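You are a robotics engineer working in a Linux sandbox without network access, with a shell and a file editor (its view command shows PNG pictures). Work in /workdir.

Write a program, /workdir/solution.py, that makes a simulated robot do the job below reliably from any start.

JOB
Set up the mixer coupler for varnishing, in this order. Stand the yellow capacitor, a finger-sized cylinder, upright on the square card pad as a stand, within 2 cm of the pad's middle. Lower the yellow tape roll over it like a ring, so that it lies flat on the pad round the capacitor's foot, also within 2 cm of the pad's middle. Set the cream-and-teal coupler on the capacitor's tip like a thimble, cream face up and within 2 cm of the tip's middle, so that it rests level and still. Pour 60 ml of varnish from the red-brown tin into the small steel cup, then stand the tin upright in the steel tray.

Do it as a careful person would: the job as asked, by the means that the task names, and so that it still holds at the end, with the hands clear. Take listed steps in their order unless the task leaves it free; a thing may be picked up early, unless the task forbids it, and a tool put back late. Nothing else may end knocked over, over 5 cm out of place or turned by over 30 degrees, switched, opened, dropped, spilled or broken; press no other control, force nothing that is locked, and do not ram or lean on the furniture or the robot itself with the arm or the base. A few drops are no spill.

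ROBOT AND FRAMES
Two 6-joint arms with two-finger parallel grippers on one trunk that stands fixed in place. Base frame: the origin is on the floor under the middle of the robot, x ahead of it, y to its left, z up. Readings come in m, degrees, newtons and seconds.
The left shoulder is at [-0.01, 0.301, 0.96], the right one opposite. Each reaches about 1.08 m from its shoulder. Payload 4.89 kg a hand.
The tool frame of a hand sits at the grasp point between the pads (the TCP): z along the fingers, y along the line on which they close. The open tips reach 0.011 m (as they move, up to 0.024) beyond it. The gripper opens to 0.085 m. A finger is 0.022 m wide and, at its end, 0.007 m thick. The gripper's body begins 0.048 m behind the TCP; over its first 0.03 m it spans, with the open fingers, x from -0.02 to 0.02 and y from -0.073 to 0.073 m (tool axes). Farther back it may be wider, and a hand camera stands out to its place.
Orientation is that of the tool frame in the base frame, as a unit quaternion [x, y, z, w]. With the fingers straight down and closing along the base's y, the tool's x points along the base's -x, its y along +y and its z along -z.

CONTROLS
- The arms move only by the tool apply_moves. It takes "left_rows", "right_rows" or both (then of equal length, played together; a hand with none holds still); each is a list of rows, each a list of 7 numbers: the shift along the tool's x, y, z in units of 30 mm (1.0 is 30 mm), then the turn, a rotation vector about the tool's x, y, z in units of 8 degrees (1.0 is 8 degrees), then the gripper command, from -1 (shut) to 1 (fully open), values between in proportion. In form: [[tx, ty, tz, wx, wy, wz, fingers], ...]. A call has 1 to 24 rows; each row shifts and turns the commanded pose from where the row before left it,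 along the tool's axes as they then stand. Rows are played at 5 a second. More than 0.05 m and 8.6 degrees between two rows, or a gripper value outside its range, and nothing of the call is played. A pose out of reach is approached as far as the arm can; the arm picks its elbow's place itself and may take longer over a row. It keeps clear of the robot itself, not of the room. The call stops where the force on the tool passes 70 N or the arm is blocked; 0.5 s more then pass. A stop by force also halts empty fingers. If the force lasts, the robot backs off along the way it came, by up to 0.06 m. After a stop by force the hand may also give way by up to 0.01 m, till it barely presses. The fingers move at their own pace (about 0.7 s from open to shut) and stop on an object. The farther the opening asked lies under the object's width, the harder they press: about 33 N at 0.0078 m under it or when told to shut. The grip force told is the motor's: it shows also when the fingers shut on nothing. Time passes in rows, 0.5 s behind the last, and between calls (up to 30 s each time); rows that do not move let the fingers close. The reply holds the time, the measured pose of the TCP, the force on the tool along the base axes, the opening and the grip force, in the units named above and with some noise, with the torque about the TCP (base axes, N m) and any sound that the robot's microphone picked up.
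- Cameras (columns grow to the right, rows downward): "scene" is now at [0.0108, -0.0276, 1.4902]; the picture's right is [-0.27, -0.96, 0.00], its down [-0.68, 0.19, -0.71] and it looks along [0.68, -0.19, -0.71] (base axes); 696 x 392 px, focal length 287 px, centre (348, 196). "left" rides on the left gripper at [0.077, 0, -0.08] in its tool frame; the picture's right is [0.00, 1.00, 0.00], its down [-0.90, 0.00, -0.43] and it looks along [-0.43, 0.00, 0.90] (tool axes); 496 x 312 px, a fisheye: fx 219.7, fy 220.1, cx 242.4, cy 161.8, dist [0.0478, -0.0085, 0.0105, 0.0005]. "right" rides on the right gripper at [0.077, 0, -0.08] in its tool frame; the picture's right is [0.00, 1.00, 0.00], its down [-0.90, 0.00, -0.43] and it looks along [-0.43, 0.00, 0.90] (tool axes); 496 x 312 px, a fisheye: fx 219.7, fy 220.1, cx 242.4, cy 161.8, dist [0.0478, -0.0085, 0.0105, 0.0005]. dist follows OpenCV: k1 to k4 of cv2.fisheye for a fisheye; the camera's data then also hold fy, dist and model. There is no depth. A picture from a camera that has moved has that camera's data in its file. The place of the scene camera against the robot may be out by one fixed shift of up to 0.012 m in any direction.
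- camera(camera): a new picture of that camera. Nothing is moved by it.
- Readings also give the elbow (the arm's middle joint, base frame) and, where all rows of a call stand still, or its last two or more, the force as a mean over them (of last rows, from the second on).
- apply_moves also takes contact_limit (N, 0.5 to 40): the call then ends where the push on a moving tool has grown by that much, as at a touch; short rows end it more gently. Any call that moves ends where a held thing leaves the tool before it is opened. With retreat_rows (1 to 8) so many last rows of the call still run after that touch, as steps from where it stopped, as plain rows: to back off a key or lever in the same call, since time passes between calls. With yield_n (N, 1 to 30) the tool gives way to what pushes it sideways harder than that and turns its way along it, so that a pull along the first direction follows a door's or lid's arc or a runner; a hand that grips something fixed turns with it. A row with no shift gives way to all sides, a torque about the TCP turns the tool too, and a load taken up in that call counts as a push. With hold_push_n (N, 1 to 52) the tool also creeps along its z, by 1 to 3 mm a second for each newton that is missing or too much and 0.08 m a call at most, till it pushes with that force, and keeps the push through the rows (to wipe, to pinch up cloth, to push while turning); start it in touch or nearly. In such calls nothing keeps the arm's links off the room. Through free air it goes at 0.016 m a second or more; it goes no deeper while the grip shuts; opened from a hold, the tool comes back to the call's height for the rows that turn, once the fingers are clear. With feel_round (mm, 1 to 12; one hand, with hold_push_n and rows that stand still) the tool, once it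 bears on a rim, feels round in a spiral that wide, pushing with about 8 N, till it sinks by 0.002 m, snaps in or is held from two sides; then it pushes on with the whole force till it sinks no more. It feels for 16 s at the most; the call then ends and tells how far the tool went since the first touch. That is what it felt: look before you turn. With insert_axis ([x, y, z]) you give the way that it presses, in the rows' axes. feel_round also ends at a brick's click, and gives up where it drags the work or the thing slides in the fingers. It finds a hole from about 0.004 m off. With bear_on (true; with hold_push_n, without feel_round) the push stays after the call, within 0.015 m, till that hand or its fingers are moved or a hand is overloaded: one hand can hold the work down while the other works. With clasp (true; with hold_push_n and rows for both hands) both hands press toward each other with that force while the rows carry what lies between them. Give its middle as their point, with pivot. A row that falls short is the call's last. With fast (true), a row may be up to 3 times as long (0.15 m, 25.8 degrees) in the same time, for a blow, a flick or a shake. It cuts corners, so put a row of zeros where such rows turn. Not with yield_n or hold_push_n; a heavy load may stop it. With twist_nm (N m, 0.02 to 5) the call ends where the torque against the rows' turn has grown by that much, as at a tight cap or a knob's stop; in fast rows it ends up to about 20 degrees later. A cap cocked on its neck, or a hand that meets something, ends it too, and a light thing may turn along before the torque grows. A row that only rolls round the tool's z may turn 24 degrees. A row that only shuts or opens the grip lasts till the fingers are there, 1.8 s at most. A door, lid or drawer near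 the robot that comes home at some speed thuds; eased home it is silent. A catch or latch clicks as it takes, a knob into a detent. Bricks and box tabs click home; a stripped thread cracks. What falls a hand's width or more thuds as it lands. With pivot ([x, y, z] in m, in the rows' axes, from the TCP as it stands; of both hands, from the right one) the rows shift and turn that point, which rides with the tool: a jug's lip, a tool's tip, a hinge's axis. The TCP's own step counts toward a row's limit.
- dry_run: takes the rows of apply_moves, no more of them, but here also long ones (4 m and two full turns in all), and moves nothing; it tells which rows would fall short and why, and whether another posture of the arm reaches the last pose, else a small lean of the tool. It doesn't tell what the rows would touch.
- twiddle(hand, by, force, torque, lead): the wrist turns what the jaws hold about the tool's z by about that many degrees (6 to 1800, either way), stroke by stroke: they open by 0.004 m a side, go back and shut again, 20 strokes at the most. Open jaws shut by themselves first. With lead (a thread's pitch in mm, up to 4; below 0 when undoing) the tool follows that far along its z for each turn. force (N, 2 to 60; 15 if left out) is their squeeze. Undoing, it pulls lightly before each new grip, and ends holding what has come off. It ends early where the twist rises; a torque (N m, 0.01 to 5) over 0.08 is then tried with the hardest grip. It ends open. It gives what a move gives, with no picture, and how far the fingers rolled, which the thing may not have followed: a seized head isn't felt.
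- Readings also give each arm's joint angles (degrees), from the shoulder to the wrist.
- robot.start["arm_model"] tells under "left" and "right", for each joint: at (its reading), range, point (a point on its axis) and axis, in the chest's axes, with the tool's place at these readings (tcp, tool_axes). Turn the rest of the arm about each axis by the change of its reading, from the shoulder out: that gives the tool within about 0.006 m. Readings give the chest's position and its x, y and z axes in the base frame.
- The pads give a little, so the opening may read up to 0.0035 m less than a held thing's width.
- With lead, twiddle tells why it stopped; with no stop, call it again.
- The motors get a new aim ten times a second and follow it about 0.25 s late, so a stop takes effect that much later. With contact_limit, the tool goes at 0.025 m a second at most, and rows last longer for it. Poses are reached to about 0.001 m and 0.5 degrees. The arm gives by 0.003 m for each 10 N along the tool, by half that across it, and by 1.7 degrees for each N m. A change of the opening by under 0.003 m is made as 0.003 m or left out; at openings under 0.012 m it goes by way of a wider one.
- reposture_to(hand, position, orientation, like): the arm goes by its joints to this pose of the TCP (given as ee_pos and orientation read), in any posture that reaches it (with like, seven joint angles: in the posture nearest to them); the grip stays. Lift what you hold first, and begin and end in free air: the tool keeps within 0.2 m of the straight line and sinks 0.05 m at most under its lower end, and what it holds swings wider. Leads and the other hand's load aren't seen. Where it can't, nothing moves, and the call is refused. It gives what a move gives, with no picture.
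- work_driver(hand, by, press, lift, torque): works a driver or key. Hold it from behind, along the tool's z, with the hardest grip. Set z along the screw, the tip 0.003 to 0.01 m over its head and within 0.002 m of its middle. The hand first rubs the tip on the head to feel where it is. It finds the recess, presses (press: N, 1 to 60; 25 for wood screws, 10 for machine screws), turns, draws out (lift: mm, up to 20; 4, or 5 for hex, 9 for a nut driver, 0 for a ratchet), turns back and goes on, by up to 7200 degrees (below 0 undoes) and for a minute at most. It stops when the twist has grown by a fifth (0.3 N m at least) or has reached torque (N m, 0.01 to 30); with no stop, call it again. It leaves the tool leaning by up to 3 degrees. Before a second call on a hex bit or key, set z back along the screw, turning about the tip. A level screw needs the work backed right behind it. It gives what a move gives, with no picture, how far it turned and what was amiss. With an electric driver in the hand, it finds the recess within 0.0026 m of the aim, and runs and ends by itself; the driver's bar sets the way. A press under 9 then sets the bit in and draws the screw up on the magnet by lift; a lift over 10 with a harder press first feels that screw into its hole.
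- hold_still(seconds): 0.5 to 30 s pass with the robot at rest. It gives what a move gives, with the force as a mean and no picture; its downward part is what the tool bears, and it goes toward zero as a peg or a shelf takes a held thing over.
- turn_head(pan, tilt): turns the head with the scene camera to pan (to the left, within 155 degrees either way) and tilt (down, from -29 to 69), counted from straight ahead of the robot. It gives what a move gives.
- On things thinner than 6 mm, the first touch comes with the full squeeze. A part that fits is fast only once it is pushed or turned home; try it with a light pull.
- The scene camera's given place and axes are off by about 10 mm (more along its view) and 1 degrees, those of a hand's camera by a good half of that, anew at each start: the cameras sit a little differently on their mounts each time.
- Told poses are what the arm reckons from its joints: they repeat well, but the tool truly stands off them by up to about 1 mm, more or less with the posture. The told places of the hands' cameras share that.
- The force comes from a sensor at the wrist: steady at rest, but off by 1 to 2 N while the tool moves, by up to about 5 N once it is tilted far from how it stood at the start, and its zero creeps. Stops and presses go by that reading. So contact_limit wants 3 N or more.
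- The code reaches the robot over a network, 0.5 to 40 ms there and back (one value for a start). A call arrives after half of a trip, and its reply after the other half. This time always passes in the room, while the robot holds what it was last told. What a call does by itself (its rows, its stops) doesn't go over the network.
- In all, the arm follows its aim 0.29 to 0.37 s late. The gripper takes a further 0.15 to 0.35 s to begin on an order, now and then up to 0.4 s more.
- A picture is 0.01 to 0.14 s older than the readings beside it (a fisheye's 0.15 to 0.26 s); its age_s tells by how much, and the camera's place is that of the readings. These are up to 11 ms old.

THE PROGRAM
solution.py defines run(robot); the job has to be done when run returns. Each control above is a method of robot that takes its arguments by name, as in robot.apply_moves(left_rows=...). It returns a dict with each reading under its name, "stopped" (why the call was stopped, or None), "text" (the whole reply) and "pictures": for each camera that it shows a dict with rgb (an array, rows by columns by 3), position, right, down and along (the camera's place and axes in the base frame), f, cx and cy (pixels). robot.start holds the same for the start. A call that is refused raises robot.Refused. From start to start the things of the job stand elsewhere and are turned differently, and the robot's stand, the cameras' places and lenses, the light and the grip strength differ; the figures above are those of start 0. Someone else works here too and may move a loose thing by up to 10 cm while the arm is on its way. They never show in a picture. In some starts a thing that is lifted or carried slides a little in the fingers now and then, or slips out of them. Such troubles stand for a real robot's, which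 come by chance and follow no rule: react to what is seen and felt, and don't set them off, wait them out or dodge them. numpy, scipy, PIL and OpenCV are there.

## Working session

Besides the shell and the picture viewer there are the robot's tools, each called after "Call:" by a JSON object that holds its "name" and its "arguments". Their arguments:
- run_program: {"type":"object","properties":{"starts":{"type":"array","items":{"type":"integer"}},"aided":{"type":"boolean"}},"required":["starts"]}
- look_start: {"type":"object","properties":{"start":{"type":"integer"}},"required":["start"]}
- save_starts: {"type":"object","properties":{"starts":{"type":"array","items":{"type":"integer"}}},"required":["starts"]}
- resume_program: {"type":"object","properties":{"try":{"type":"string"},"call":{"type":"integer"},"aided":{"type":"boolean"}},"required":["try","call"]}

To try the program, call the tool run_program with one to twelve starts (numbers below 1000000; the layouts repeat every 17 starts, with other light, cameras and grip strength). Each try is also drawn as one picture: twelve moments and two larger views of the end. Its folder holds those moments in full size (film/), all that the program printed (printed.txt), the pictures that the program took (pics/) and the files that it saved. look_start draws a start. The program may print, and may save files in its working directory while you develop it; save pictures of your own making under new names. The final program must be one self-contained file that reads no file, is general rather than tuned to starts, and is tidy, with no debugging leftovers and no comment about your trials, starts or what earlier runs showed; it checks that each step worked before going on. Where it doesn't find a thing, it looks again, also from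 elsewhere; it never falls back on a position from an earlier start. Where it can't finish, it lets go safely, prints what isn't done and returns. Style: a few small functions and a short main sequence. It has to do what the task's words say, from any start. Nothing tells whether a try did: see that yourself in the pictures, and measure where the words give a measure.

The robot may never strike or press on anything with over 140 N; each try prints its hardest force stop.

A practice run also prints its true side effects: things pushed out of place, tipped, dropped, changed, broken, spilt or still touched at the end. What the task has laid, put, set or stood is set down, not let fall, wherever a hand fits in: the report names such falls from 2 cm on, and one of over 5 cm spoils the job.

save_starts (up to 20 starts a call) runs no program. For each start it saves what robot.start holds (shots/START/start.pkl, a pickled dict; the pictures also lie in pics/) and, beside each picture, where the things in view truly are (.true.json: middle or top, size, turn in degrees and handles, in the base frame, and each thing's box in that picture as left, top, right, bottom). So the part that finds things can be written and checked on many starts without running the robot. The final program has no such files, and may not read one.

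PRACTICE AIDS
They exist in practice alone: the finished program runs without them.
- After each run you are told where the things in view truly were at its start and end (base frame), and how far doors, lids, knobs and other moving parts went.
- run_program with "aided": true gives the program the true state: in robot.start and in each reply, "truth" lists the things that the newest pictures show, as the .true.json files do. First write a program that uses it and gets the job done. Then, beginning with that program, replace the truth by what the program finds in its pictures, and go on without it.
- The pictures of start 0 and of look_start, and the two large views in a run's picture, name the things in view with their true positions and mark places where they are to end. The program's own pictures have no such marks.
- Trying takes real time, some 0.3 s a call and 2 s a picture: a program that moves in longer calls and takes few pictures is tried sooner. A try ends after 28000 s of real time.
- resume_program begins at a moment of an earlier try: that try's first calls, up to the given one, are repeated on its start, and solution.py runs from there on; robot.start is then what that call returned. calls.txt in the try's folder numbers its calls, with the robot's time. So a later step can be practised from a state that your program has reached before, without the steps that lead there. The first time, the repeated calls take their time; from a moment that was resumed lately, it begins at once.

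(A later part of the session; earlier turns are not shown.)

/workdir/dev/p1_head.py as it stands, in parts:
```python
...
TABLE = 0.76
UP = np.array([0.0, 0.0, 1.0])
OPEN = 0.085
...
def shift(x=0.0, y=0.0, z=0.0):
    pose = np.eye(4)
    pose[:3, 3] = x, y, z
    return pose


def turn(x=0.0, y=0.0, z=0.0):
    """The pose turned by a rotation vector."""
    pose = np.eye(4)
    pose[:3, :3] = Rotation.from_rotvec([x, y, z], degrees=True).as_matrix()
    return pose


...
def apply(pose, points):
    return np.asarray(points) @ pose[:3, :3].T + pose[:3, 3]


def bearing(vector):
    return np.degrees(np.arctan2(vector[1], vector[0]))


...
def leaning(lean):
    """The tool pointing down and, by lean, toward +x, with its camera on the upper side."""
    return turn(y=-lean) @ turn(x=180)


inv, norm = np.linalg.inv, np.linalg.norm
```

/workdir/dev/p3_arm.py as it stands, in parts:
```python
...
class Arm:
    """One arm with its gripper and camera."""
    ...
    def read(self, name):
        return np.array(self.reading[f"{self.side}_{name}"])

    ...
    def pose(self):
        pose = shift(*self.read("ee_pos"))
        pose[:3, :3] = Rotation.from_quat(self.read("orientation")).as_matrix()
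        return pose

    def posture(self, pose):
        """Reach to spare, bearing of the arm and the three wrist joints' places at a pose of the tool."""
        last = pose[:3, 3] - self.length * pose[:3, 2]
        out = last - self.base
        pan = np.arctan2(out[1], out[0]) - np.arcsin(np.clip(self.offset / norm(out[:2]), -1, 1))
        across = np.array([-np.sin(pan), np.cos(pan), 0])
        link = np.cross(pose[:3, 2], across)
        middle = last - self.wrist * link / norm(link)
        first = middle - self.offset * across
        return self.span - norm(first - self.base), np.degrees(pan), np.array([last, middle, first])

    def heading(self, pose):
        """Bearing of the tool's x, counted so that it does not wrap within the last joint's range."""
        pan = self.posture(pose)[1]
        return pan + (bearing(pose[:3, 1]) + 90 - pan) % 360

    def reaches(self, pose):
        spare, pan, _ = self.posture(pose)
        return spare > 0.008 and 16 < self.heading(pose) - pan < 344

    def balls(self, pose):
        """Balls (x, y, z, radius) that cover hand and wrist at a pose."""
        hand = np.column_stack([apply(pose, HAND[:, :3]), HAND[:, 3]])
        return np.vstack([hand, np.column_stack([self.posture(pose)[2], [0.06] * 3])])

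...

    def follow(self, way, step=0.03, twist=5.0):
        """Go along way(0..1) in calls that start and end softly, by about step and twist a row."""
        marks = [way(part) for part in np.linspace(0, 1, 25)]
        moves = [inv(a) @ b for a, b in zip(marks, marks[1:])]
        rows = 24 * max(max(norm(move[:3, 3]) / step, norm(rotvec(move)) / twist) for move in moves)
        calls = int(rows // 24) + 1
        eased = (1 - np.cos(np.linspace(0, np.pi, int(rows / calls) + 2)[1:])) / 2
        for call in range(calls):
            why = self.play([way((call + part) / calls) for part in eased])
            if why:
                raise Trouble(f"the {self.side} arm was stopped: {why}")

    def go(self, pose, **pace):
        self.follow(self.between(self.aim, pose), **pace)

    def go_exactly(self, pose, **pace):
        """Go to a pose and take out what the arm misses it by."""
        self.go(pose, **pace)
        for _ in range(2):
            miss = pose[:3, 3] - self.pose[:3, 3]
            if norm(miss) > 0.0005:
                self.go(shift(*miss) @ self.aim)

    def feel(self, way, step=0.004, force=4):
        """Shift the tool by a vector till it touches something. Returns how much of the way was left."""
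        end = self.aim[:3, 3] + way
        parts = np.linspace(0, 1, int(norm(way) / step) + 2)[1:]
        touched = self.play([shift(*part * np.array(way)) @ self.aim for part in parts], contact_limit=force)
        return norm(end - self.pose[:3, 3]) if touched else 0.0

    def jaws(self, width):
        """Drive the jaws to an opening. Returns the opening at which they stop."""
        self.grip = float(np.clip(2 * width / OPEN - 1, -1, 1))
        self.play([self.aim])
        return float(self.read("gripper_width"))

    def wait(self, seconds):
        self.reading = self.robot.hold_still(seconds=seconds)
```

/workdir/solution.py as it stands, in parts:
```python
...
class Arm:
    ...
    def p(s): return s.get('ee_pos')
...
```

```bash
cd /workdir; python3 - <<'E'
s=open('dev/p3_arm.py').read()
old=s[s.index("    def posture(self"):s.index("    def balls(self")]
new='''    def posture(self, pose):
        """At a tool pose: reach to spare, the arm's bearing, the last joint (0..360), the wrist joints' places."""
        last = pose[:3, 3] - self.length * pose[:3, 2]
        out = last - self.base
        pan = np.arctan2(out[1], out[0]) - np.arcsin(np.clip(self.offset / norm(out[:2]), -1, 1))
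        across = np.array([-np.sin(pan), np.cos(pan), 0])
        link = np.cross(pose[:3, 2], across)
        middle = last - self.wrist * link / norm(link)
        first = middle - self.offset * across
        roll = bearing(link @ pose[:3, :2]) % 360
        return self.span - norm(first - self.base), np.degrees(pan), roll, np.array([last, middle, first])

    def heading(self, pose):
        """Bearing of the tool's x, counted so that it does not wrap within the last joint's range."""
        _, pan, roll, _ = self.posture(pose)
        return pan + roll + (bearing(pose[:3, 1]) + 270 - pan - roll) % 360 - 180

    def reaches(self, pose):
        spare, _, roll, _ = self.posture(pose)
        return spare > 0.008 and 12 < roll < 348

'''
s=s.replace(old,new).replace("self.posture(pose)[2], [0.06]","self.posture(pose)[3], [0.06]").replace("spare, pan, _ = self.posture(pose)\n                pose","spare, pan, _, _ = self.posture(pose)\n                pose")
open('dev/p3_arm.py','w').write(s)
E
cat > dev/rec.py <<'E'

# ---- development wrapper: records every call and reply
import pickle as _pickle, traceback as _tb
_job_run = run
class _Rec:
    def __init__(s, robot):
        s.robot, s.start, s.Refused, s.log, s.tag = robot, robot.start, robot.Refused, [('start', {}, robot.start, '')], ''
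    def __getattr__(s, name):
        def call(**kw):
            r = getattr(s.robot, name)(**kw)
            s.log.append((name, kw, r, s.tag))
            return r
        return call
def run(robot):
    rec = _Rec(robot)
    try:
        _job_run(rec)
    except Exception:
        _tb.print_exc(file=__import__('sys').stdout)
    finally:
        _pickle.dump(rec.log, open('log.pkl', 'wb'))
E
cat > dev/aided1.py <<'E'
@dataclass
class Kind:
    radius: float
    height: float
    hold: tuple = None
    width: float = 0
KINDS = {'capacitor': Kind(.013,.052,(.036,.008),.0265), 'tape': Kind(.026,.018,(.0125,.015),.051), 'coupler': Kind(.026,.026,(.023,.009),.048),
         'pad': Kind(.056,.003), 'tin': Kind(.042,.065,(.043,0),.082), 'cup': Kind(.032,.045), 'tray': Kind(.136,.035)}
KEYS = {'capacitor':'fan capacitor','tape':'tape roll','coupler':'mixer coupler','pad':'card pad','tin':'varnish tin','cup':'oil cup','tray':'parts tray'}
def grip_pose(name, foot, az, lean):
    h, z = KINDS[name].hold
    return shift(*foot[:3] + h*UP) @ turn(z=az) @ leaning(lean) @ shift(z=-z)
def lifted(pose, h): return shift(z=h) @ pose

class Job:
    def __init__(s, robot):
        s.robot = robot; s.arms = [Arm(robot, side, robot.start) for side in ('left','right')]
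        s.places = {}; s.tilt = {}; s.take(robot.start)
    def take(s, r):
        for t in r['truth']:
            for n, k in KEYS.items():
                if k in t['name']:
                    s.places[n] = shift(*t['centre']) @ shift(z=-KINDS[n].height/2) @ turn(z=t['yaw']); s.tilt[n] = t['tilt']
    def look(s, arm, tag):
        s.robot.tag = tag
        old = {n: p.copy() for n, p in s.places.items()}
        r = s.robot.camera(camera=arm.side); s.take(r)
        for n in old:
            d = norm(old[n][:3,3]-s.places[n][:3,3])
            if d > .004 and n != getattr(s, 'held', None): print('   MOVED', n, round(d,3), 'at', tag, arm.reading['time'])
    def foot(s, n): return s.places[n][:3,3]
    def gap(s, balls, skip):
        gaps = [1.0]
        for n, pl in s.places.items():
            if n in skip: continue
            x, y, z = apply(inv(pl), balls[:,:3]).T
            out = np.hypot(np.maximum(abs(x)-.08,0), np.maximum(abs(y)-.11,0)) if n == 'tray' else np.maximum(np.hypot(x,y)-KINDS[n].radius,0)
            gaps.append((np.hypot(out, np.maximum(z-KINDS[n].height,0))-balls[:,3]).min())
        return min(gaps)
    def cost(s, arm, poses, skip):
        if not all(arm.reaches(p) for p in poses): return np.inf
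        balls = np.vstack([arm.balls(p) for p in poses])
        gap = s.gap(balls, skip)
        spare = min(arm.posture(p)[0] for p in poses)
        back = (balls[:,0]+balls[:,3])[balls[:,2]-balls[:,3] < TABLE+.17].max(initial=0)
        return 300*max(0,.025-gap) + 30*max(0,.05-spare) + 20*max(0, back-.93) + abs(arm.heading(poses[0])-arm.heading(arm.aim))/360
    def best_grip(s, arm, name, foot, lean, skip, azs=range(0,360,10)):
        return min(((s.cost(arm, [g, lifted(g,.1)], skip), az) for az in azs for g in [grip_pose(name, foot, az, lean)]))
    def azs(s, name):
        return bearing(s.places[name][:3,0]) + 22.5 + np.arange(8)*45 if name == 'coupler' else range(0,360,10)
    def park(s, arm):
        s.rise(arm)
        arm.go(shift(.48, .55*np.sign(arm.base[1]), 1.1) @ turn(z=180) @ leaning(0), step=.045, twist=8)
    def rise(s, arm, z=.9):
        if arm.aim[2,3] < z-.005: arm.go(lifted(arm.aim, z-arm.aim[2,3]))
    def use(s, arm):
        for o in s.arms:
            if o is not arm and abs(o.aim[1,3]-.55*np.sign(o.base[1]))+abs(o.aim[0,3]-.48) > .02: s.park(o)
    def survey(s):
        for arm in s.arms:
            sign = np.sign(arm.base[1])
            s.use(arm) if arm.side == 'right' else s.park(s.arms[1])
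            for x, y in [(.6,0),(.72,.12),(.74,.3),(.74,.5),(.56,.45)]:
                arm.go(shift(x, sign*y, 1.08) @ turn(z=180) @ leaning(0), step=.045); s.look(arm, 'survey')
    def calibrate(s, arm, name):
        if arm.calibrated: return
        top = s.foot(name) + KINDS[name].height*UP
        for lean in (0, 15, 30, 45):
            axis = shift(*top) @ turn(z=bearing(top-arm.base)) @ leaning(lean)
            views = [axis @ turn(z=-roll) @ shift(x, y, -d) for roll, x, y, d in
                     [(180,0,0,.17),(290,0,0,.17),(290,0,0,.08),(180,-.05,.05,.07),(180,.03,-.04,.08),(70,0,0,.08),(70,-.04,0,.14)]]
            if all(arm.reaches(v) for v in views): break
        print('calib', arm.side, name, lean, [round(s.gap(arm.balls(v), ()),3) for v in views], [arm.reaches(v) for v in views])
        for v in views:
            if arm.reaches(v) and s.gap(arm.balls(v), ()) > .01:
                arm.go(v, step=.045, twist=8); s.look(arm, 'calib '+name)
        arm.calibrated = True
    def pick(s, arm, name, lean):
        s.use(arm); s.rise(arm); s.calibrate(arm, name); s.rise(arm)
        back = .032 if name == 'tin' else 0
        for _ in range(4):
            foot = s.foot(name).copy()
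            c, az = s.best_grip(arm, name, foot, lean, [name], s.azs(name))
            g = grip_pose(name, foot, az, lean); way = turn(z=az)[:3,0]*back
            print('pick', name, arm.side, lean, round(c,2), round(az), np.round(arm.posture(g)[:3],3))
            arm.go(shift(*(.07*UP-way)) @ g); s.look(arm, 'hover '+name)
            if norm(foot-s.foot(name)) < .003: break
            s.rise(arm)
        arm.go_exactly(shift(*(.04*UP-way)) @ g)
        left = arm.feel(-.04*UP, step=.006)
        if back:
            arm.go_exactly(shift(*-way) @ g); s.look(arm, 'behind '+name)
            left += arm.feel(way)
        s.look(arm, 'around '+name)
        print('  left', left, 'miss', np.round((arm.pose-g)[:3,3]*1000,1))
        w = arm.jaws(0); s.held = name
        s.look(arm, 'gripped '+name)
        s.inhand = inv(arm.pose) @ s.places[name]
        print('  width', w, arm.read('grip_force'))
        arm.go(lifted(arm.aim, .095), step=.02); s.report(arm, name, 'lifted')
    def report(s, arm, name, tag):
        s.look(arm, f'{tag} {name}')
        now = inv(arm.pose) @ (s.foot(name)+KINDS[name].height/2*UP).tolist().__add__([1])
        was = s.inhand @ [0,0,KINDS[name].height/2,1]
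        print(f'  {tag}', arm.reading['time'], 'slid', np.round((now-was)[:3]*1000), 'tilt', s.tilt[name], 'w', arm.read('gripper_width'), arm.read('grip_force'))
    def place(s, arm, name, on, dz, lean, skip):
        for _ in range(3):
            foot = s.foot(on) + dz*UP
            c, az = s.best_grip(arm, name, foot, lean, skip)
            g = grip_pose(name, foot, az, lean)
            print('place', name, round(c,2), round(az), np.round(arm.posture(g)[:3],3))
            hover = lifted(g, TABLE+.085-foot[2])
            arm.go(shift(*-turn(z=az)[:3,0]*(.04 if name != 'tin' else .06)) @ hover, step=.02); s.report(arm, name, 'near')
            if norm(foot - s.foot(on) - dz*UP) < .003: break
        arm.go_exactly(hover, step=.02); s.report(arm, name, 'over')
        if name != 'coupler': arm.go_exactly(lifted(g, .06 if name == 'tape' else .02))
        left = arm.feel((g[2,3]-arm.aim[2,3]-.008)*UP)
        print('  left', left, 'miss', np.round((arm.pose-g)[:3,3]*1000,1)); s.report(arm, name, 'down')
        arm.jaws(OPEN)
        if name == 'tin': arm.go(shift(*-turn(z=az)[:3,0]*.032) @ arm.aim, step=.01)
        arm.go(lifted(arm.aim, .07)); s.look(arm, 'placed '+name); s.held = None
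    def stack(s, name, on, dz, skip):
        opts = [(s.best_grip(a, name, s.foot(name), lean, [name], s.azs(name))[0] + s.best_grip(a, name, s.foot(on)+dz*UP, lean, skip)[0] + lean/30 + (not a.calibrated), i, lean) for i, a in enumerate(s.arms) for lean in (25, 40)]
        print(name, np.round(opts,1).tolist())
        _, i, lean = min(opts); arm = s.arms[i]
        s.pick(arm, name, lean); s.place(arm, name, on, dz, lean, skip)
    def pour_pose(s, az, skew, th):
        t = np.radians(max(th,1)); h = min((0.009+0.02*np.cos(t))/np.sin(t), 0.014+0.065*np.cos(t))
        tin = shift(*s.foot('cup') + (.045+h)*UP) @ turn(z=az) @ shift(x=-.012) @ turn(y=th) @ shift(-.042,0,-.065)
        return tin @ grip_pose('tin', np.zeros(3), skew, 45)
    def best_pour(s, arm):
        return min((s.cost(arm, [s.pour_pose(az, k, th) for th in (0,25,45,60,80)], ['tin','cup']) + abs(k)/20, az, k) for az in range(0,360,15) for k in (0,-20,20,-40,40))
    def pour(s):
        opts = [(s.best_grip(a,'tin',s.foot('tin'),45,['tin'])[0] + s.best_pour(a)[0] + s.best_grip(a,'tin',s.foot('tray'),45,['tin','tray'])[0], i) for i, a in enumerate(s.arms)]
        print('tin', opts); arm = s.arms[min(opts)[1]]
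        s.use(arm); s.rise(arm)
        c, az, k = s.best_pour(arm)
        s.pick(arm, 'tin', 45)
        for _ in range(3):
            cup = s.foot('cup').copy()
            c, az, k = s.best_pour(arm); print('pour', c, az, k)
            p0 = s.pour_pose(az, k, 0)
            arm.go(shift(*(-turn(z=az)[:3,0]*.03+.03*UP)) @ p0, step=.02, twist=4); s.report(arm, 'tin', 'cupnear')
            if norm(cup-s.foot('cup')) < .003: break
        arm.go(p0, step=.01); s.report(arm, 'tin', 'pour0')
        last = 0
        for th in (20, 35, 42, 48, 54, 59, 63):
            arm.follow(lambda f: s.pour_pose(az, k, last+f*(th-last)), twist=2 if th < 40 else .8); last = th
            arm.wait(1.5); s.report(arm, 'tin', f'pour{th}')
        for th in (45, 0):
            arm.follow(lambda f: s.pour_pose(az, k, last+f*(th-last)), twist=2.5); last = th
            arm.wait(1); s.report(arm, 'tin', f'back{th}')
        s.rise(arm, .89)
        s.place(arm, 'tin', 'tray', .003, 45, ['tin','tray'])
        s.rise(arm)
        c, az = s.best_grip(arm, 'tin', s.foot('cup')+.03*UP, 25, ['cup'])
        for b in (0, .1):
            arm.go(shift(*(-turn(z=az)[:3,0]*b+.06*UP)) @ grip_pose('tin', s.foot('cup'), az, 25)); s.look(arm, 'cupend')
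        s.park(arm)
def run(robot):
    j = Job(robot); j.survey()
    j.stack('capacitor','pad',.003,['capacitor','pad'])
    j.stack('tape','capacitor',0,['capacitor','pad','tape'])
    j.stack('coupler','capacitor',.052,['capacitor','pad','tape','coupler'])
    j.pour()
E
cat dev/p1_head.py dev/p3_arm.py dev/aided1.py dev/rec.py > solution.py; python3 -m py_compile solution.py
```

```text
(no output)
```

Call:
{"name": "run_program", "arguments": {"starts": [0,1], "aided": true}}

```text
start 0: the program ran to its end; ended at 0 s after 1 calls; force stops 0; side effects: none; picture: runs/007_start0/film.png
truly, at the start (base frame, m): 2.25 microfarad fan capacitor middle [0.61, -0.41, 0.786], turned 39.0 degrees; corrugated card pad middle [0.776, -0.351, 0.761], turned 131.0 degrees; insulating tape roll middle [0.746, -0.56, 0.769], turned -71.0 degrees; mixer coupler middle [0.863, -0.516, 0.773], turned 132.0 degrees; varnish tin middle [0.781, -0.103, 0.792], turned -75.0 degrees; steel oil cup middle [0.63, -0.288, 0.783], turned 37.0 degrees; steel parts tray middle [0.746, 0.281, 0.777], turned -66.0 degrees
truly, at the end (base frame, m): 2.25 microfarad fan capacitor middle [0.61, -0.41, 0.786], turned 39.0 degrees; corrugated card pad middle [0.776, -0.351, 0.761], turned 131.0 degrees; insulating tape roll middle [0.746, -0.56, 0.769], turned -71.0 degrees; mixer coupler middle [0.863, -0.516, 0.773], turned 132.0 degrees; varnish tin middle [0.781, -0.103, 0.792], turned -75.0 degrees; steel oil cup middle [0.63, -0.288, 0.783], turned 37.0 degrees; steel parts tray middle [0.746, 0.281, 0.777], turned -66.0 degrees
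Traceback (most recent call last):
  File "solution.py", line 378, in run
    _job_run(rec)
    ~~~~~~~~^^^^^
  File "solution.py", line 357, in run
    j = Job(robot); j.survey()
                    ~~~~~~~~^^
  File "solution.py", line 258, in survey
    s.use(arm) if arm.side == 'right' else s.park(s.arms[1])
                                           ~~~~~~^^^^^^^^^^^
  File "solution.py", line 249, in park
    arm.go(shift(.48, .55*np.sign(arm.base[1]), 1.1) @ turn(z=180) @ leaning(0), step=.045, twist=8)
    ~~~~~~^^^^^^^^^^^^^^^^^^^^^^^^^^^^^^^^^^^^^^^^^^^^^^^^^^^^^^^^^^^^^^^^^^^^^^^^^^^^^^^^^^^^^^^^^^
  File "solution.py", line 171, in go
    self.follow(self.between(self.aim, pose), **pace)
    ~~~~~~~~~~~^^^^^^^^^^^^^^^^^^^^^^^^^^^^^^^^^^^^^^
  File "solution.py", line 166, in follow
    why = self.play([way((call + part) / calls) for part in eased])
  File "solution.py", line 151, in play
    self.reading = self.robot.apply_moves(**{f"{self.side}_rows": rows}, **limits)
                   ~~~~~~~~~~~~~~~~~~~~~~^^^^^^^^^^^^^^^^^^^^^^^^^^^^^^^^^^^^^^^^^
  File "solution.py", line 371, in call
    r = getattr(s.robot, name)(**kw)
Refused: row 2 steps farther than a row can; nothing moved

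start 1: the program ran to its end; ended at 0 s after 1 calls; force stops 0; side effects: none; picture: runs/007_start1/film.png
truly, at the start (base frame, m): 2.25 microfarad fan capacitor middle [0.666, -0.109, 0.786], turned 156.0 degrees; corrugated card pad middle [0.781, 0.142, 0.761], turned -168.0 degrees; insulating tape roll middle [0.744, -0.299, 0.769], turned 97.0 degrees; mixer coupler middle [0.745, -0.045, 0.773], turned 6.0 degrees; varnish tin middle [0.731, 0.275, 0.792], turned -3.0 degrees; steel oil cup middle [0.92, 0.176, 0.783], turned 178.0 degrees; steel parts tray middle [0.804, 0.495, 0.777], turned -2.0 degrees
truly, at the end (base frame, m): 2.25 microfarad fan capacitor middle [0.666, -0.109, 0.786], turned 156.0 degrees; corrugated card pad middle [0.781, 0.142, 0.761], turned -168.0 degrees; insulating tape roll middle [0.744, -0.299, 0.769], turned 97.0 degrees; mixer coupler middle [0.745, -0.045, 0.773], turned 6.0 degrees; varnish tin middle [0.731, 0.275, 0.792], turned -3.0 degrees; steel oil cup middle [0.92, 0.176, 0.783], turned 178.0 degrees; steel parts tray middle [0.804, 0.495, 0.777], turned -2.0 degrees
Traceback (most recent call last):
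  File "solution.py", line 378, in run
    _job_run(rec)
    ~~~~~~~~^^^^^
  File "solution.py", line 357, in run
    j = Job(robot); j.survey()
                    ~~~~~~~~^^
  File "solution.py", line 258, in survey
    s.use(arm) if arm.side == 'right' else s.park(s.arms[1])
                                           ~~~~~~^^^^^^^^^^^
  File "solution.py", line 249, in park
    arm.go(shift(.48, .55*np.sign(arm.base[1]), 1.1) @ turn(z=180) @ leaning(0), step=.045, twist=8)
    ~~~~~~^^^^^^^^^^^^^^^^^^^^^^^^^^^^^^^^^^^^^^^^^^^^^^^^^^^^^^^^^^^^^^^^^^^^^^^^^^^^^^^^^^^^^^^^^^
  File "solution.py", line 171, in go
    self.follow(self.between(self.aim, pose), **pace)
    ~~~~~~~~~~~^^^^^^^^^^^^^^^^^^^^^^^^^^^^^^^^^^^^^^
  File "solution.py", line 166, in follow
    why = self.play([way((call + part) / calls) for part in eased])
  File "solution.py", line 151, in play
    self.reading = self.robot.apply_moves(**{f"{self.side}_rows": rows}, **limits)
                   ~~~~~~~~~~~~~~~~~~~~~~^^^^^^^^^^^^^^^^^^^^^^^^^^^^^^^^^^^^^^^^^
  File "solution.py", line 371, in call
    r = getattr(s.robot, name)(**kw)
Refused: row 3 steps farther than a row can; nothing moved
```

```bash
cd /workdir; python3 - <<'E'
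s=open('dev/p3_arm.py').read()
s=s.replace('def follow(self, way, step=0.03, twist=5.0):','def follow(self, way, step=0.045, twist=8.0):').replace("by about step and twist a row","by at most step and twist a row")
s=s.replace("rows = 24 * max(max(","rows = 12 * np.pi * max(max(")
open('dev/p3_arm.py','w').write(s)
s=open('dev/aided1.py').read()
s=s.replace("step=.02, twist=4","step=.03, twist=6").replace("step=.02)","step=.03)").replace("twist=2 if th < 40 else .8","twist=3 if th < 40 else 1.2").replace("twist=2.5","twist=4")
open('dev/aided1.py','w').write(s)
E
cat dev/p1_head.py dev/p3_arm.py dev/aided1.py dev/rec.py > solution.py; python3 -m py_compile solution.py
```

```text
(no output)
```

Call:
{"name": "run_program", "arguments": {"starts": [0,1], "aided": true}}

```text
start 0: the program ran to its end; ended at 215 s after 176 calls; force stops 0; side effects: none; picture: runs/008_start0/film.png
truly, at the start (base frame, m): 2.25 microfarad fan capacitor middle [0.61, -0.41, 0.786], turned 39.0 degrees; corrugated card pad middle [0.776, -0.351, 0.761], turned 131.0 degrees; insulating tape roll middle [0.746, -0.56, 0.769], turned -71.0 degrees; mixer coupler middle [0.863, -0.516, 0.773], turned 132.0 degrees; varnish tin middle [0.781, -0.103, 0.792], turned -75.0 degrees; steel oil cup middle [0.63, -0.288, 0.783], turned 37.0 degrees; steel parts tray middle [0.746, 0.281, 0.777], turned -66.0 degrees
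truly, at the end (base frame, m): 2.25 microfarad fan capacitor middle [0.776, -0.351, 0.789], turned 40.0 degrees; corrugated card pad middle [0.776, -0.351, 0.761], turned 131.0 degrees; insulating tape roll middle [0.776, -0.351, 0.772], turned -72.0 degrees; mixer coupler middle [0.776, -0.351, 0.828], turned 127.0 degrees; varnish tin middle [0.746, 0.279, 0.796], turned -83.0 degrees; steel oil cup middle [0.63, -0.288, 0.783], turned 37.0 degrees; steel parts tray middle [0.746, 0.281, 0.777], turned -66.0 degrees
truly, parts that move: stator shaft slides from 0 (shut) to 10 (open) mm: 0 at the start, 0 to 0 on the way, 0 at the end; blue motor shaft turns from 0 (shut) to 360 (open) degrees: -0 at the start, -0 to -0 on the way, -0 at the end; sound bar power key slides from 0 (shut) to 2 (open) mm: -0 at the start, -0 to -0 on the way, -0 at the end
0.0 70 [  0.408 -24.752  95.241]
  left 0.0 miss [-0.   0.2  0.3]
  width 0.0268 32.7
  lifted 57.0 slid [-1.  0.  1.] tilt 0 w 0.0268 32.3
place capacitor 0.0 70 [  0.247 -13.91   83.286]
  near 59.5 slid [-1.  0.  2.] tilt 0 w 0.0268 32.1
  over 60.9 slid [-0.  0.  1.] tilt 1 w 0.0268 33.1
  left 0.010672690230779982 miss [-0.4 -0.5  2.6]
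  down 65.1 slid [-1.  0.  1.] tilt 1 w 0.0268 33.0
tape [[inf, 0.0, 25.0], [inf, 0.0, 40.0], [0.8, 1.0, 25.0], [1.3, 1.0, 40.0]]
pick tape right 25 0.0 70 [  0.235 -31.623 102.787]
  left 0.0 miss [ 0.8 -0.6 -0.4]
  width 0.0512 31.8
  lifted 80.7 slid [-0.  0.  0.] tilt 0 w 0.0512 31.8
place tape 0.0 70 [  0.249 -14.163  83.564]
  near 83.4 slid [-0.  0.  0.] tilt 0 w 0.0512 31.8
  over 86.4 slid [-1. -0.  0.] tilt 0 w 0.0512 32.1
  left 0.00773078263845935 miss [-0.   0.1 -0.3]
  down 93.4 slid [-1.  0. -0.] tilt 0 w 0.0508 32.0
coupler [[inf, 0.0, 25.0], [inf, 0.0, 40.0], [0.8, 1.0, 25.0], [1.3, 1.0, 40.0]]
pick coupler right 25 0.01 424 [  0.146 -24.09   88.444]
  left 0.0 miss [ 0.5  0.1 -0.1]
  width 0.048 32.6
  lifted 106.6 slid [-0.  0. -0.] tilt 0 w 0.048 32.8
place coupler 0.01 60 [  0.259 -13.633  72.045]
  near 109.1 slid [ 0. -0.  0.] tilt 0 w 0.048 32.8
  over 112.1 slid [-0.  0. -1.] tilt 0 w 0.048 32.5
  left 0.007976560729391386 miss [ 0.3  0.6 -0.1]
  down 114.7 slid [-1. -0. -1.] tilt 0 w 0.048 32.6
tin [(np.float64(1.5138888888888888), 0), (np.float64(0.00047775046416068296), 1)]
pick tin right 45 0.0 60 [ 0.26   3.119 47.306]
  left 0.0 miss [0.6 0.3 0.4]
  width 0.0828 32.5
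  lifted 133.8 slid [-0.  0. -0.] tilt 0 w 0.0828 32.5
pour 7.894919286223336e-17 60 0
  cupnear 138.1 slid [ 0.  1. -0.] tilt 0 w 0.0828 32.5
  pour0 140.1 slid [-0.  0. -0.] tilt 0 w 0.0828 31.8
  pour20 145.0 slid [-0.  0. -1.] tilt 20 w 0.0828 32.0
  pour35 149.3 slid [ 1.  0. -0.] tilt 35 w 0.0828 32.6
  pour42 154.0 slid [ 1.  0. -0.] tilt 42 w 0.0828 32.0
  pour48 158.3 slid [ 0.  0. -0.] tilt 48 w 0.0828 32.7
  pour54 162.6 slid [ 0.  1. -0.] tilt 54 w 0.0828 32.1
  pour59 166.7 slid [ 0.  1. -1.] tilt 59 w 0.0828 31.6
  pour63 170.6 slid [ 0.  1. -1.] tilt 63 w 0.0828 32.2
  back45 174.4 slid [ 1.  1. -0.] tilt 45 w 0.0828 31.7
  back0 180.2 slid [-1.  0.  0.] tilt 1 w 0.08 32.3
place tin 0.0 60 [ 0.085 33.193 19.661]
  near 188.8 slid [-2.  1.  2.] tilt 5 w 0.08 32.1
  over 192.0 slid [-2.  0.  2.] tilt 5 w 0.08 32.0
  left 0.015755951256588584 miss [ 0.2 -0.3  7.5]
  down 195.8 slid [-2.  0.  2.] tilt 4 w 0.08 31.5

start 1: the program ran to its end; ended at 221 s after 173 calls; force stops 0; side effects: none; picture: runs/008_start1/film.png
truly, at the start (base frame, m): 2.25 microfarad fan capacitor middle [0.666, -0.109, 0.786], turned 156.0 degrees; corrugated card pad middle [0.781, 0.142, 0.761], turned -168.0 degrees; insulating tape roll middle [0.744, -0.299, 0.769], turned 97.0 degrees; mixer coupler middle [0.745, -0.045, 0.773], turned 6.0 degrees; varnish tin middle [0.731, 0.275, 0.792], turned -3.0 degrees; steel oil cup middle [0.92, 0.176, 0.783], turned 178.0 degrees; steel parts tray middle [0.804, 0.495, 0.777], turned -2.0 degrees
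truly, at the end (base frame, m): 2.25 microfarad fan capacitor middle [0.78, 0.142, 0.789], turned 156.0 degrees; corrugated card pad middle [0.781, 0.142, 0.761], turned -168.0 degrees; insulating tape roll middle [0.78, 0.142, 0.772], turned 138.0 degrees; mixer coupler middle [0.78, 0.143, 0.828], turned 8.0 degrees; varnish tin middle [0.805, 0.495, 0.796], turned 17.0 degrees; steel oil cup middle [0.92, 0.176, 0.783], turned 178.0 degrees; steel parts tray middle [0.804, 0.495, 0.777], turned -2.0 degrees
truly, parts that move: stator shaft slides from 0 (shut) to 10 (open) mm: 0 at the start, 0 to 0 on the way, 0 at the end; sound bar power key slides from 0 (shut) to 2 (open) mm: -0 at the start, -0 to -0 on the way, -0 at the end
tor left 25 0.0 30 [  0.149 -38.578  66.593]
  left 0.0 miss [ 0.4 -0.  -0.6]
  width 0.0266 22.8
  lifted 68.5 slid [-0.  0.  1.] tilt 0 w 0.0266 22.9
place capacitor 0.0 30 [  0.213 -16.862  44.045]
  near 71.8 slid [ 0.  0. -0.] tilt 0 w 0.0266 22.7
  over 73.1 slid [-0.  0.  1.] tilt 0 w 0.0266 23.1
  left 0.008015979351441918 miss [-0.2 -0.3 -0.1]
  down 78.2 slid [-0. -0. -0.] tilt 0 w 0.0266 23.0
tape [[2.0, 0.0, 25.0], [1.5, 0.0, 40.0], [2.1, 1.0, 25.0], [2.7, 1.0, 40.0]]
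pick tape left 40 0.14 340 [  0.057 -42.309  17.449]
  left 0.0 miss [-0.  -0.4 -0.6]
  width 0.0526 22.6
  lifted 95.1 slid [-0. -0. -0.] tilt 0 w 0.0526 22.8
place tape 0.11 20 [  0.256 -18.857  31.681]
  near 100.4 slid [-0.  1.  1.] tilt 0 w 0.0526 22.0
  over 102.5 slid [0. 0. 0.] tilt 0 w 0.0526 22.7
  left 0.007755043689558294 miss [-0.1 -0.  -0.3]
  down 108.3 slid [0. 0. 0.] tilt 0 w 0.0526 22.5
coupler [[0.9, 0.0, 25.0], [1.4, 0.0, 40.0], [2.3, 1.0, 25.0], [2.7, 1.0, 40.0]]
pick coupler left 25 0.02 28 [  0.14  -31.235  57.224]
  left 0.0 miss [-0.2 -0.3 -0.1]
  width 0.0479 21.3
  lifted 121.4 slid [-0. -1.  0.] tilt 0 w 0.0479 21.0
place coupler 0.0 30 [  0.21  -16.911  44.094]
  near 123.9 slid [-0. -0.  0.] tilt 0 w 0.0479 21.6
  over 126.9 slid [-0. -1.  0.] tilt 0 w 0.0479 21.5
  left 0.008121416129817363 miss [0.4 0.1 0. ]
  down 129.6 slid [-0. -1. -0.] tilt 0 w 0.0479 20.5
tin [(np.float64(1.9696430381165249), 0), (np.float64(inf), 1)]
pick tin left 45 0.0 30 [  0.339 -10.233  30.89 ]
  left 0.0 miss [ 0.1  0.  -0.2]
  width 0.0806 22.6
  lifted 146.4 slid [0. 0. 0.] tilt 0 w 0.0806 22.9
pour 1.96908682319548 75 -20
  cupnear 149.8 slid [ 1. -0. -0.] tilt 0 w 0.0806 22.8
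  pour0 151.9 slid [ 1. -0. -0.] tilt 0 w 0.0806 22.7
  pour20 156.8 slid [ 1.  0. -0.] tilt 20 w 0.0806 22.4
  pour35 161.1 slid [-0. -0.  0.] tilt 35 w 0.0806 22.5
  pour42 165.8 slid [ 1.  0. -0.] tilt 42 w 0.0806 22.7
  pour48 170.1 slid [ 1.  0. -0.] tilt 48 w 0.0806 22.9
  pour54 174.4 slid [ 1. -1. -0.] tilt 54 w 0.0806 22.9
  pour59 178.5 slid [ 0. -0. -1.] tilt 59 w 0.0806 22.5
  pour63 182.4 slid [-0.  0. -0.] tilt 63 w 0.0806 22.7
  back45 186.2 slid [ 1. -0. -1.] tilt 45 w 0.0806 22.1
  back0 192.0 slid [ 1.  0. -1.] tilt 0 w 0.0806 22.2
place tin 0.01 50 [ 0.274  7.1   33.308]
  near 197.4 slid [ 0. -0.  0.] tilt 0 w 0.0806 22.5
  over 199.7 slid [ 1. -0. -0.] tilt 0 w 0.0806 22.4
  left 0.009122499657440268 miss [ 0.8 -0.2  1.1]
  down 204.0 slid [ 1. -0. -0.] tilt 0 w 0.0806 22.6
```

```bash
cd /workdir; cat runs/008_start0/printed.txt
```

```text
capacitor [[inf, 0.0, 25.0], [inf, 0.0, 40.0], [1.8, 1.0, 25.0], [2.5, 1.0, 40.0]]
calib right capacitor 0 [np.float64(0.161), np.float64(0.161), np.float64(0.075), np.float64(0.065), np.float64(0.07), np.float64(0.075), np.float64(0.136)] [np.True_, np.True_, np.True_, np.True_, np.True_, np.True_, np.True_]
pick capacitor right 25 0.0 70 [  0.408 -24.752  95.241]
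  left 0.0 miss [-0.   0.2  0.3]
  width 0.0268 32.7
  lifted 57.0 slid [-1.  0.  1.] tilt 0 w 0.0268 32.3
place capacitor 0.0 70 [  0.247 -13.91   83.286]
  near 59.5 slid [-1.  0.  2.] tilt 0 w 0.0268 32.1
  over 60.9 slid [-0.  0.  1.] tilt 1 w 0.0268 33.1
  left 0.010672690230779982 miss [-0.4 -0.5  2.6]
  down 65.1 slid [-1.  0.  1.] tilt 1 w 0.0268 33.0
tape [[inf, 0.0, 25.0], [inf, 0.0, 40.0], [0.8, 1.0, 25.0], [1.3, 1.0, 40.0]]
pick tape right 25 0.0 70 [  0.235 -31.623 102.787]
  left 0.0 miss [ 0.8 -0.6 -0.4]
  width 0.0512 31.8
  lifted 80.7 slid [-0.  0.  0.] tilt 0 w 0.0512 31.8
place tape 0.0 70 [  0.249 -14.163  83.564]
  near 83.4 slid [-0.  0.  0.] tilt 0 w 0.0512 31.8
  over 86.4 slid [-1. -0.  0.] tilt 0 w 0.0512 32.1
  left 0.00773078263845935 miss [-0.   0.1 -0.3]
  down 93.4 slid [-1.  0. -0.] tilt 0 w 0.0508 32.0
coupler [[inf, 0.0, 25.0], [inf, 0.0, 40.0], [0.8, 1.0, 25.0], [1.3, 1.0, 40.0]]
pick coupler right 25 0.01 424 [  0.146 -24.09   88.444]
  left 0.0 miss [ 0.5  0.1 -0.1]
  width 0.048 32.6
  lifted 106.6 slid [-0.  0. -0.] tilt 0 w 0.048 32.8
place coupler 0.01 60 [  0.259 -13.633  72.045]
  near 109.1 slid [ 0. -0.  0.] tilt 0 w 0.048 32.8
  over 112.1 slid [-0.  0. -1.] tilt 0 w 0.048 32.5
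  left 0.007976560729391386 miss [ 0.3  0.6 -0.1]
  down 114.7 slid [-1. -0. -1.] tilt 0 w 0.048 32.6
tin [(np.float64(1.5138888888888888), 0), (np.float64(0.00047775046416068296), 1)]
pick tin right 45 0.0 60 [ 0.26   3.119 47.306]
  left 0.0 miss [0.6 0.3 0.4]
  width 0.0828 32.5
  lifted 133.8 slid [-0.  0. -0.] tilt 0 w 0.0828 32.5
pour 7.894919286223336e-17 60 0
  cupnear 138.1 slid [ 0.  1. -0.] tilt 0 w 0.0828 32.5
  pour0 140.1 slid [-0.  0. -0.] tilt 0 w 0.0828 31.8
  pour20 145.0 slid [-0.  0. -1.] tilt 20 w 0.0828 32.0
  pour35 149.3 slid [ 1.  0. -0.] tilt 35 w 0.0828 32.6
  pour42 154.0 slid [ 1.  0. -0.] tilt 42 w 0.0828 32.0
  pour48 158.3 slid [ 0.  0. -0.] tilt 48 w 0.0828 32.7
  pour54 162.6 slid [ 0.  1. -0.] tilt 54 w 0.0828 32.1
  pour59 166.7 slid [ 0.  1. -1.] tilt 59 w 0.0828 31.6
  pour63 170.6 slid [ 0.  1. -1.] tilt 63 w 0.0828 32.2
  back45 174.4 slid [ 1.  1. -0.] tilt 45 w 0.0828 31.7
  back0 180.2 slid [-1.  0.  0.] tilt 1 w 0.08 32.3
place tin 0.0 60 [ 0.085 33.193 19.661]
  near 188.8 slid [-2.  1.  2.] tilt 5 w 0.08 32.1
  over 192.0 slid [-2.  0.  2.] tilt 5 w 0.08 32.0
  left 0.015755951256588584 miss [ 0.2 -0.3  7.5]
  down 195.8 slid [-2.  0.  2.] tilt 4 w 0.08 31.5
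```

```bash
cd /workdir; python3 - <<'E'
s=open('dev/aided1.py').read()
s=s.replace("""        w = arm.jaws(0); s.held = name
""","""        w = arm.jaws(0); s.held = name
        if name == 'tin':
            ws = [w]; base = arm.aim.copy(); c = s.foot(name)*[1,1,0]
            sg = 1 if arm.posture(base)[2] < 180 else -1
            def regrip(a):
                arm.jaws(OPEN); arm.go(shift(*c) @ turn(z=a) @ shift(*-c) @ base, twist=4); return arm.jaws(0)
            for a in (7.5, 15, 22.5): ws.append(regrip(sg*a))
            print('  widths', ws, 'yaw', bearing(s.places[name][:3,0]), az, sg)
            ph = np.angle(np.sum(-np.array(ws)*np.exp(2j*np.pi*np.arange(4)/4)))/2/np.pi*30 % 30
            w = regrip(sg*ph); print('  phase', ph, w)
""")
open('dev/aided1.py','w').write(s)
s=open('dev/rec.py').read()
s=s.replace("""    try:
        _job_run(rec)
""","""    import contextlib
    try:
        with open('out.txt', 'w') as f, contextlib.redirect_stdout(f):
            _job_run(rec)
""")
open('dev/rec.py','w').write(s)
E
cat dev/p1_head.py dev/p3_arm.py dev/aided1.py dev/rec.py > solution.py; python3 -m py_compile solution.py; df -h /workdir | tail -1
```

```text
/dev/vda        252G  1.6G   80G   2% /
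```

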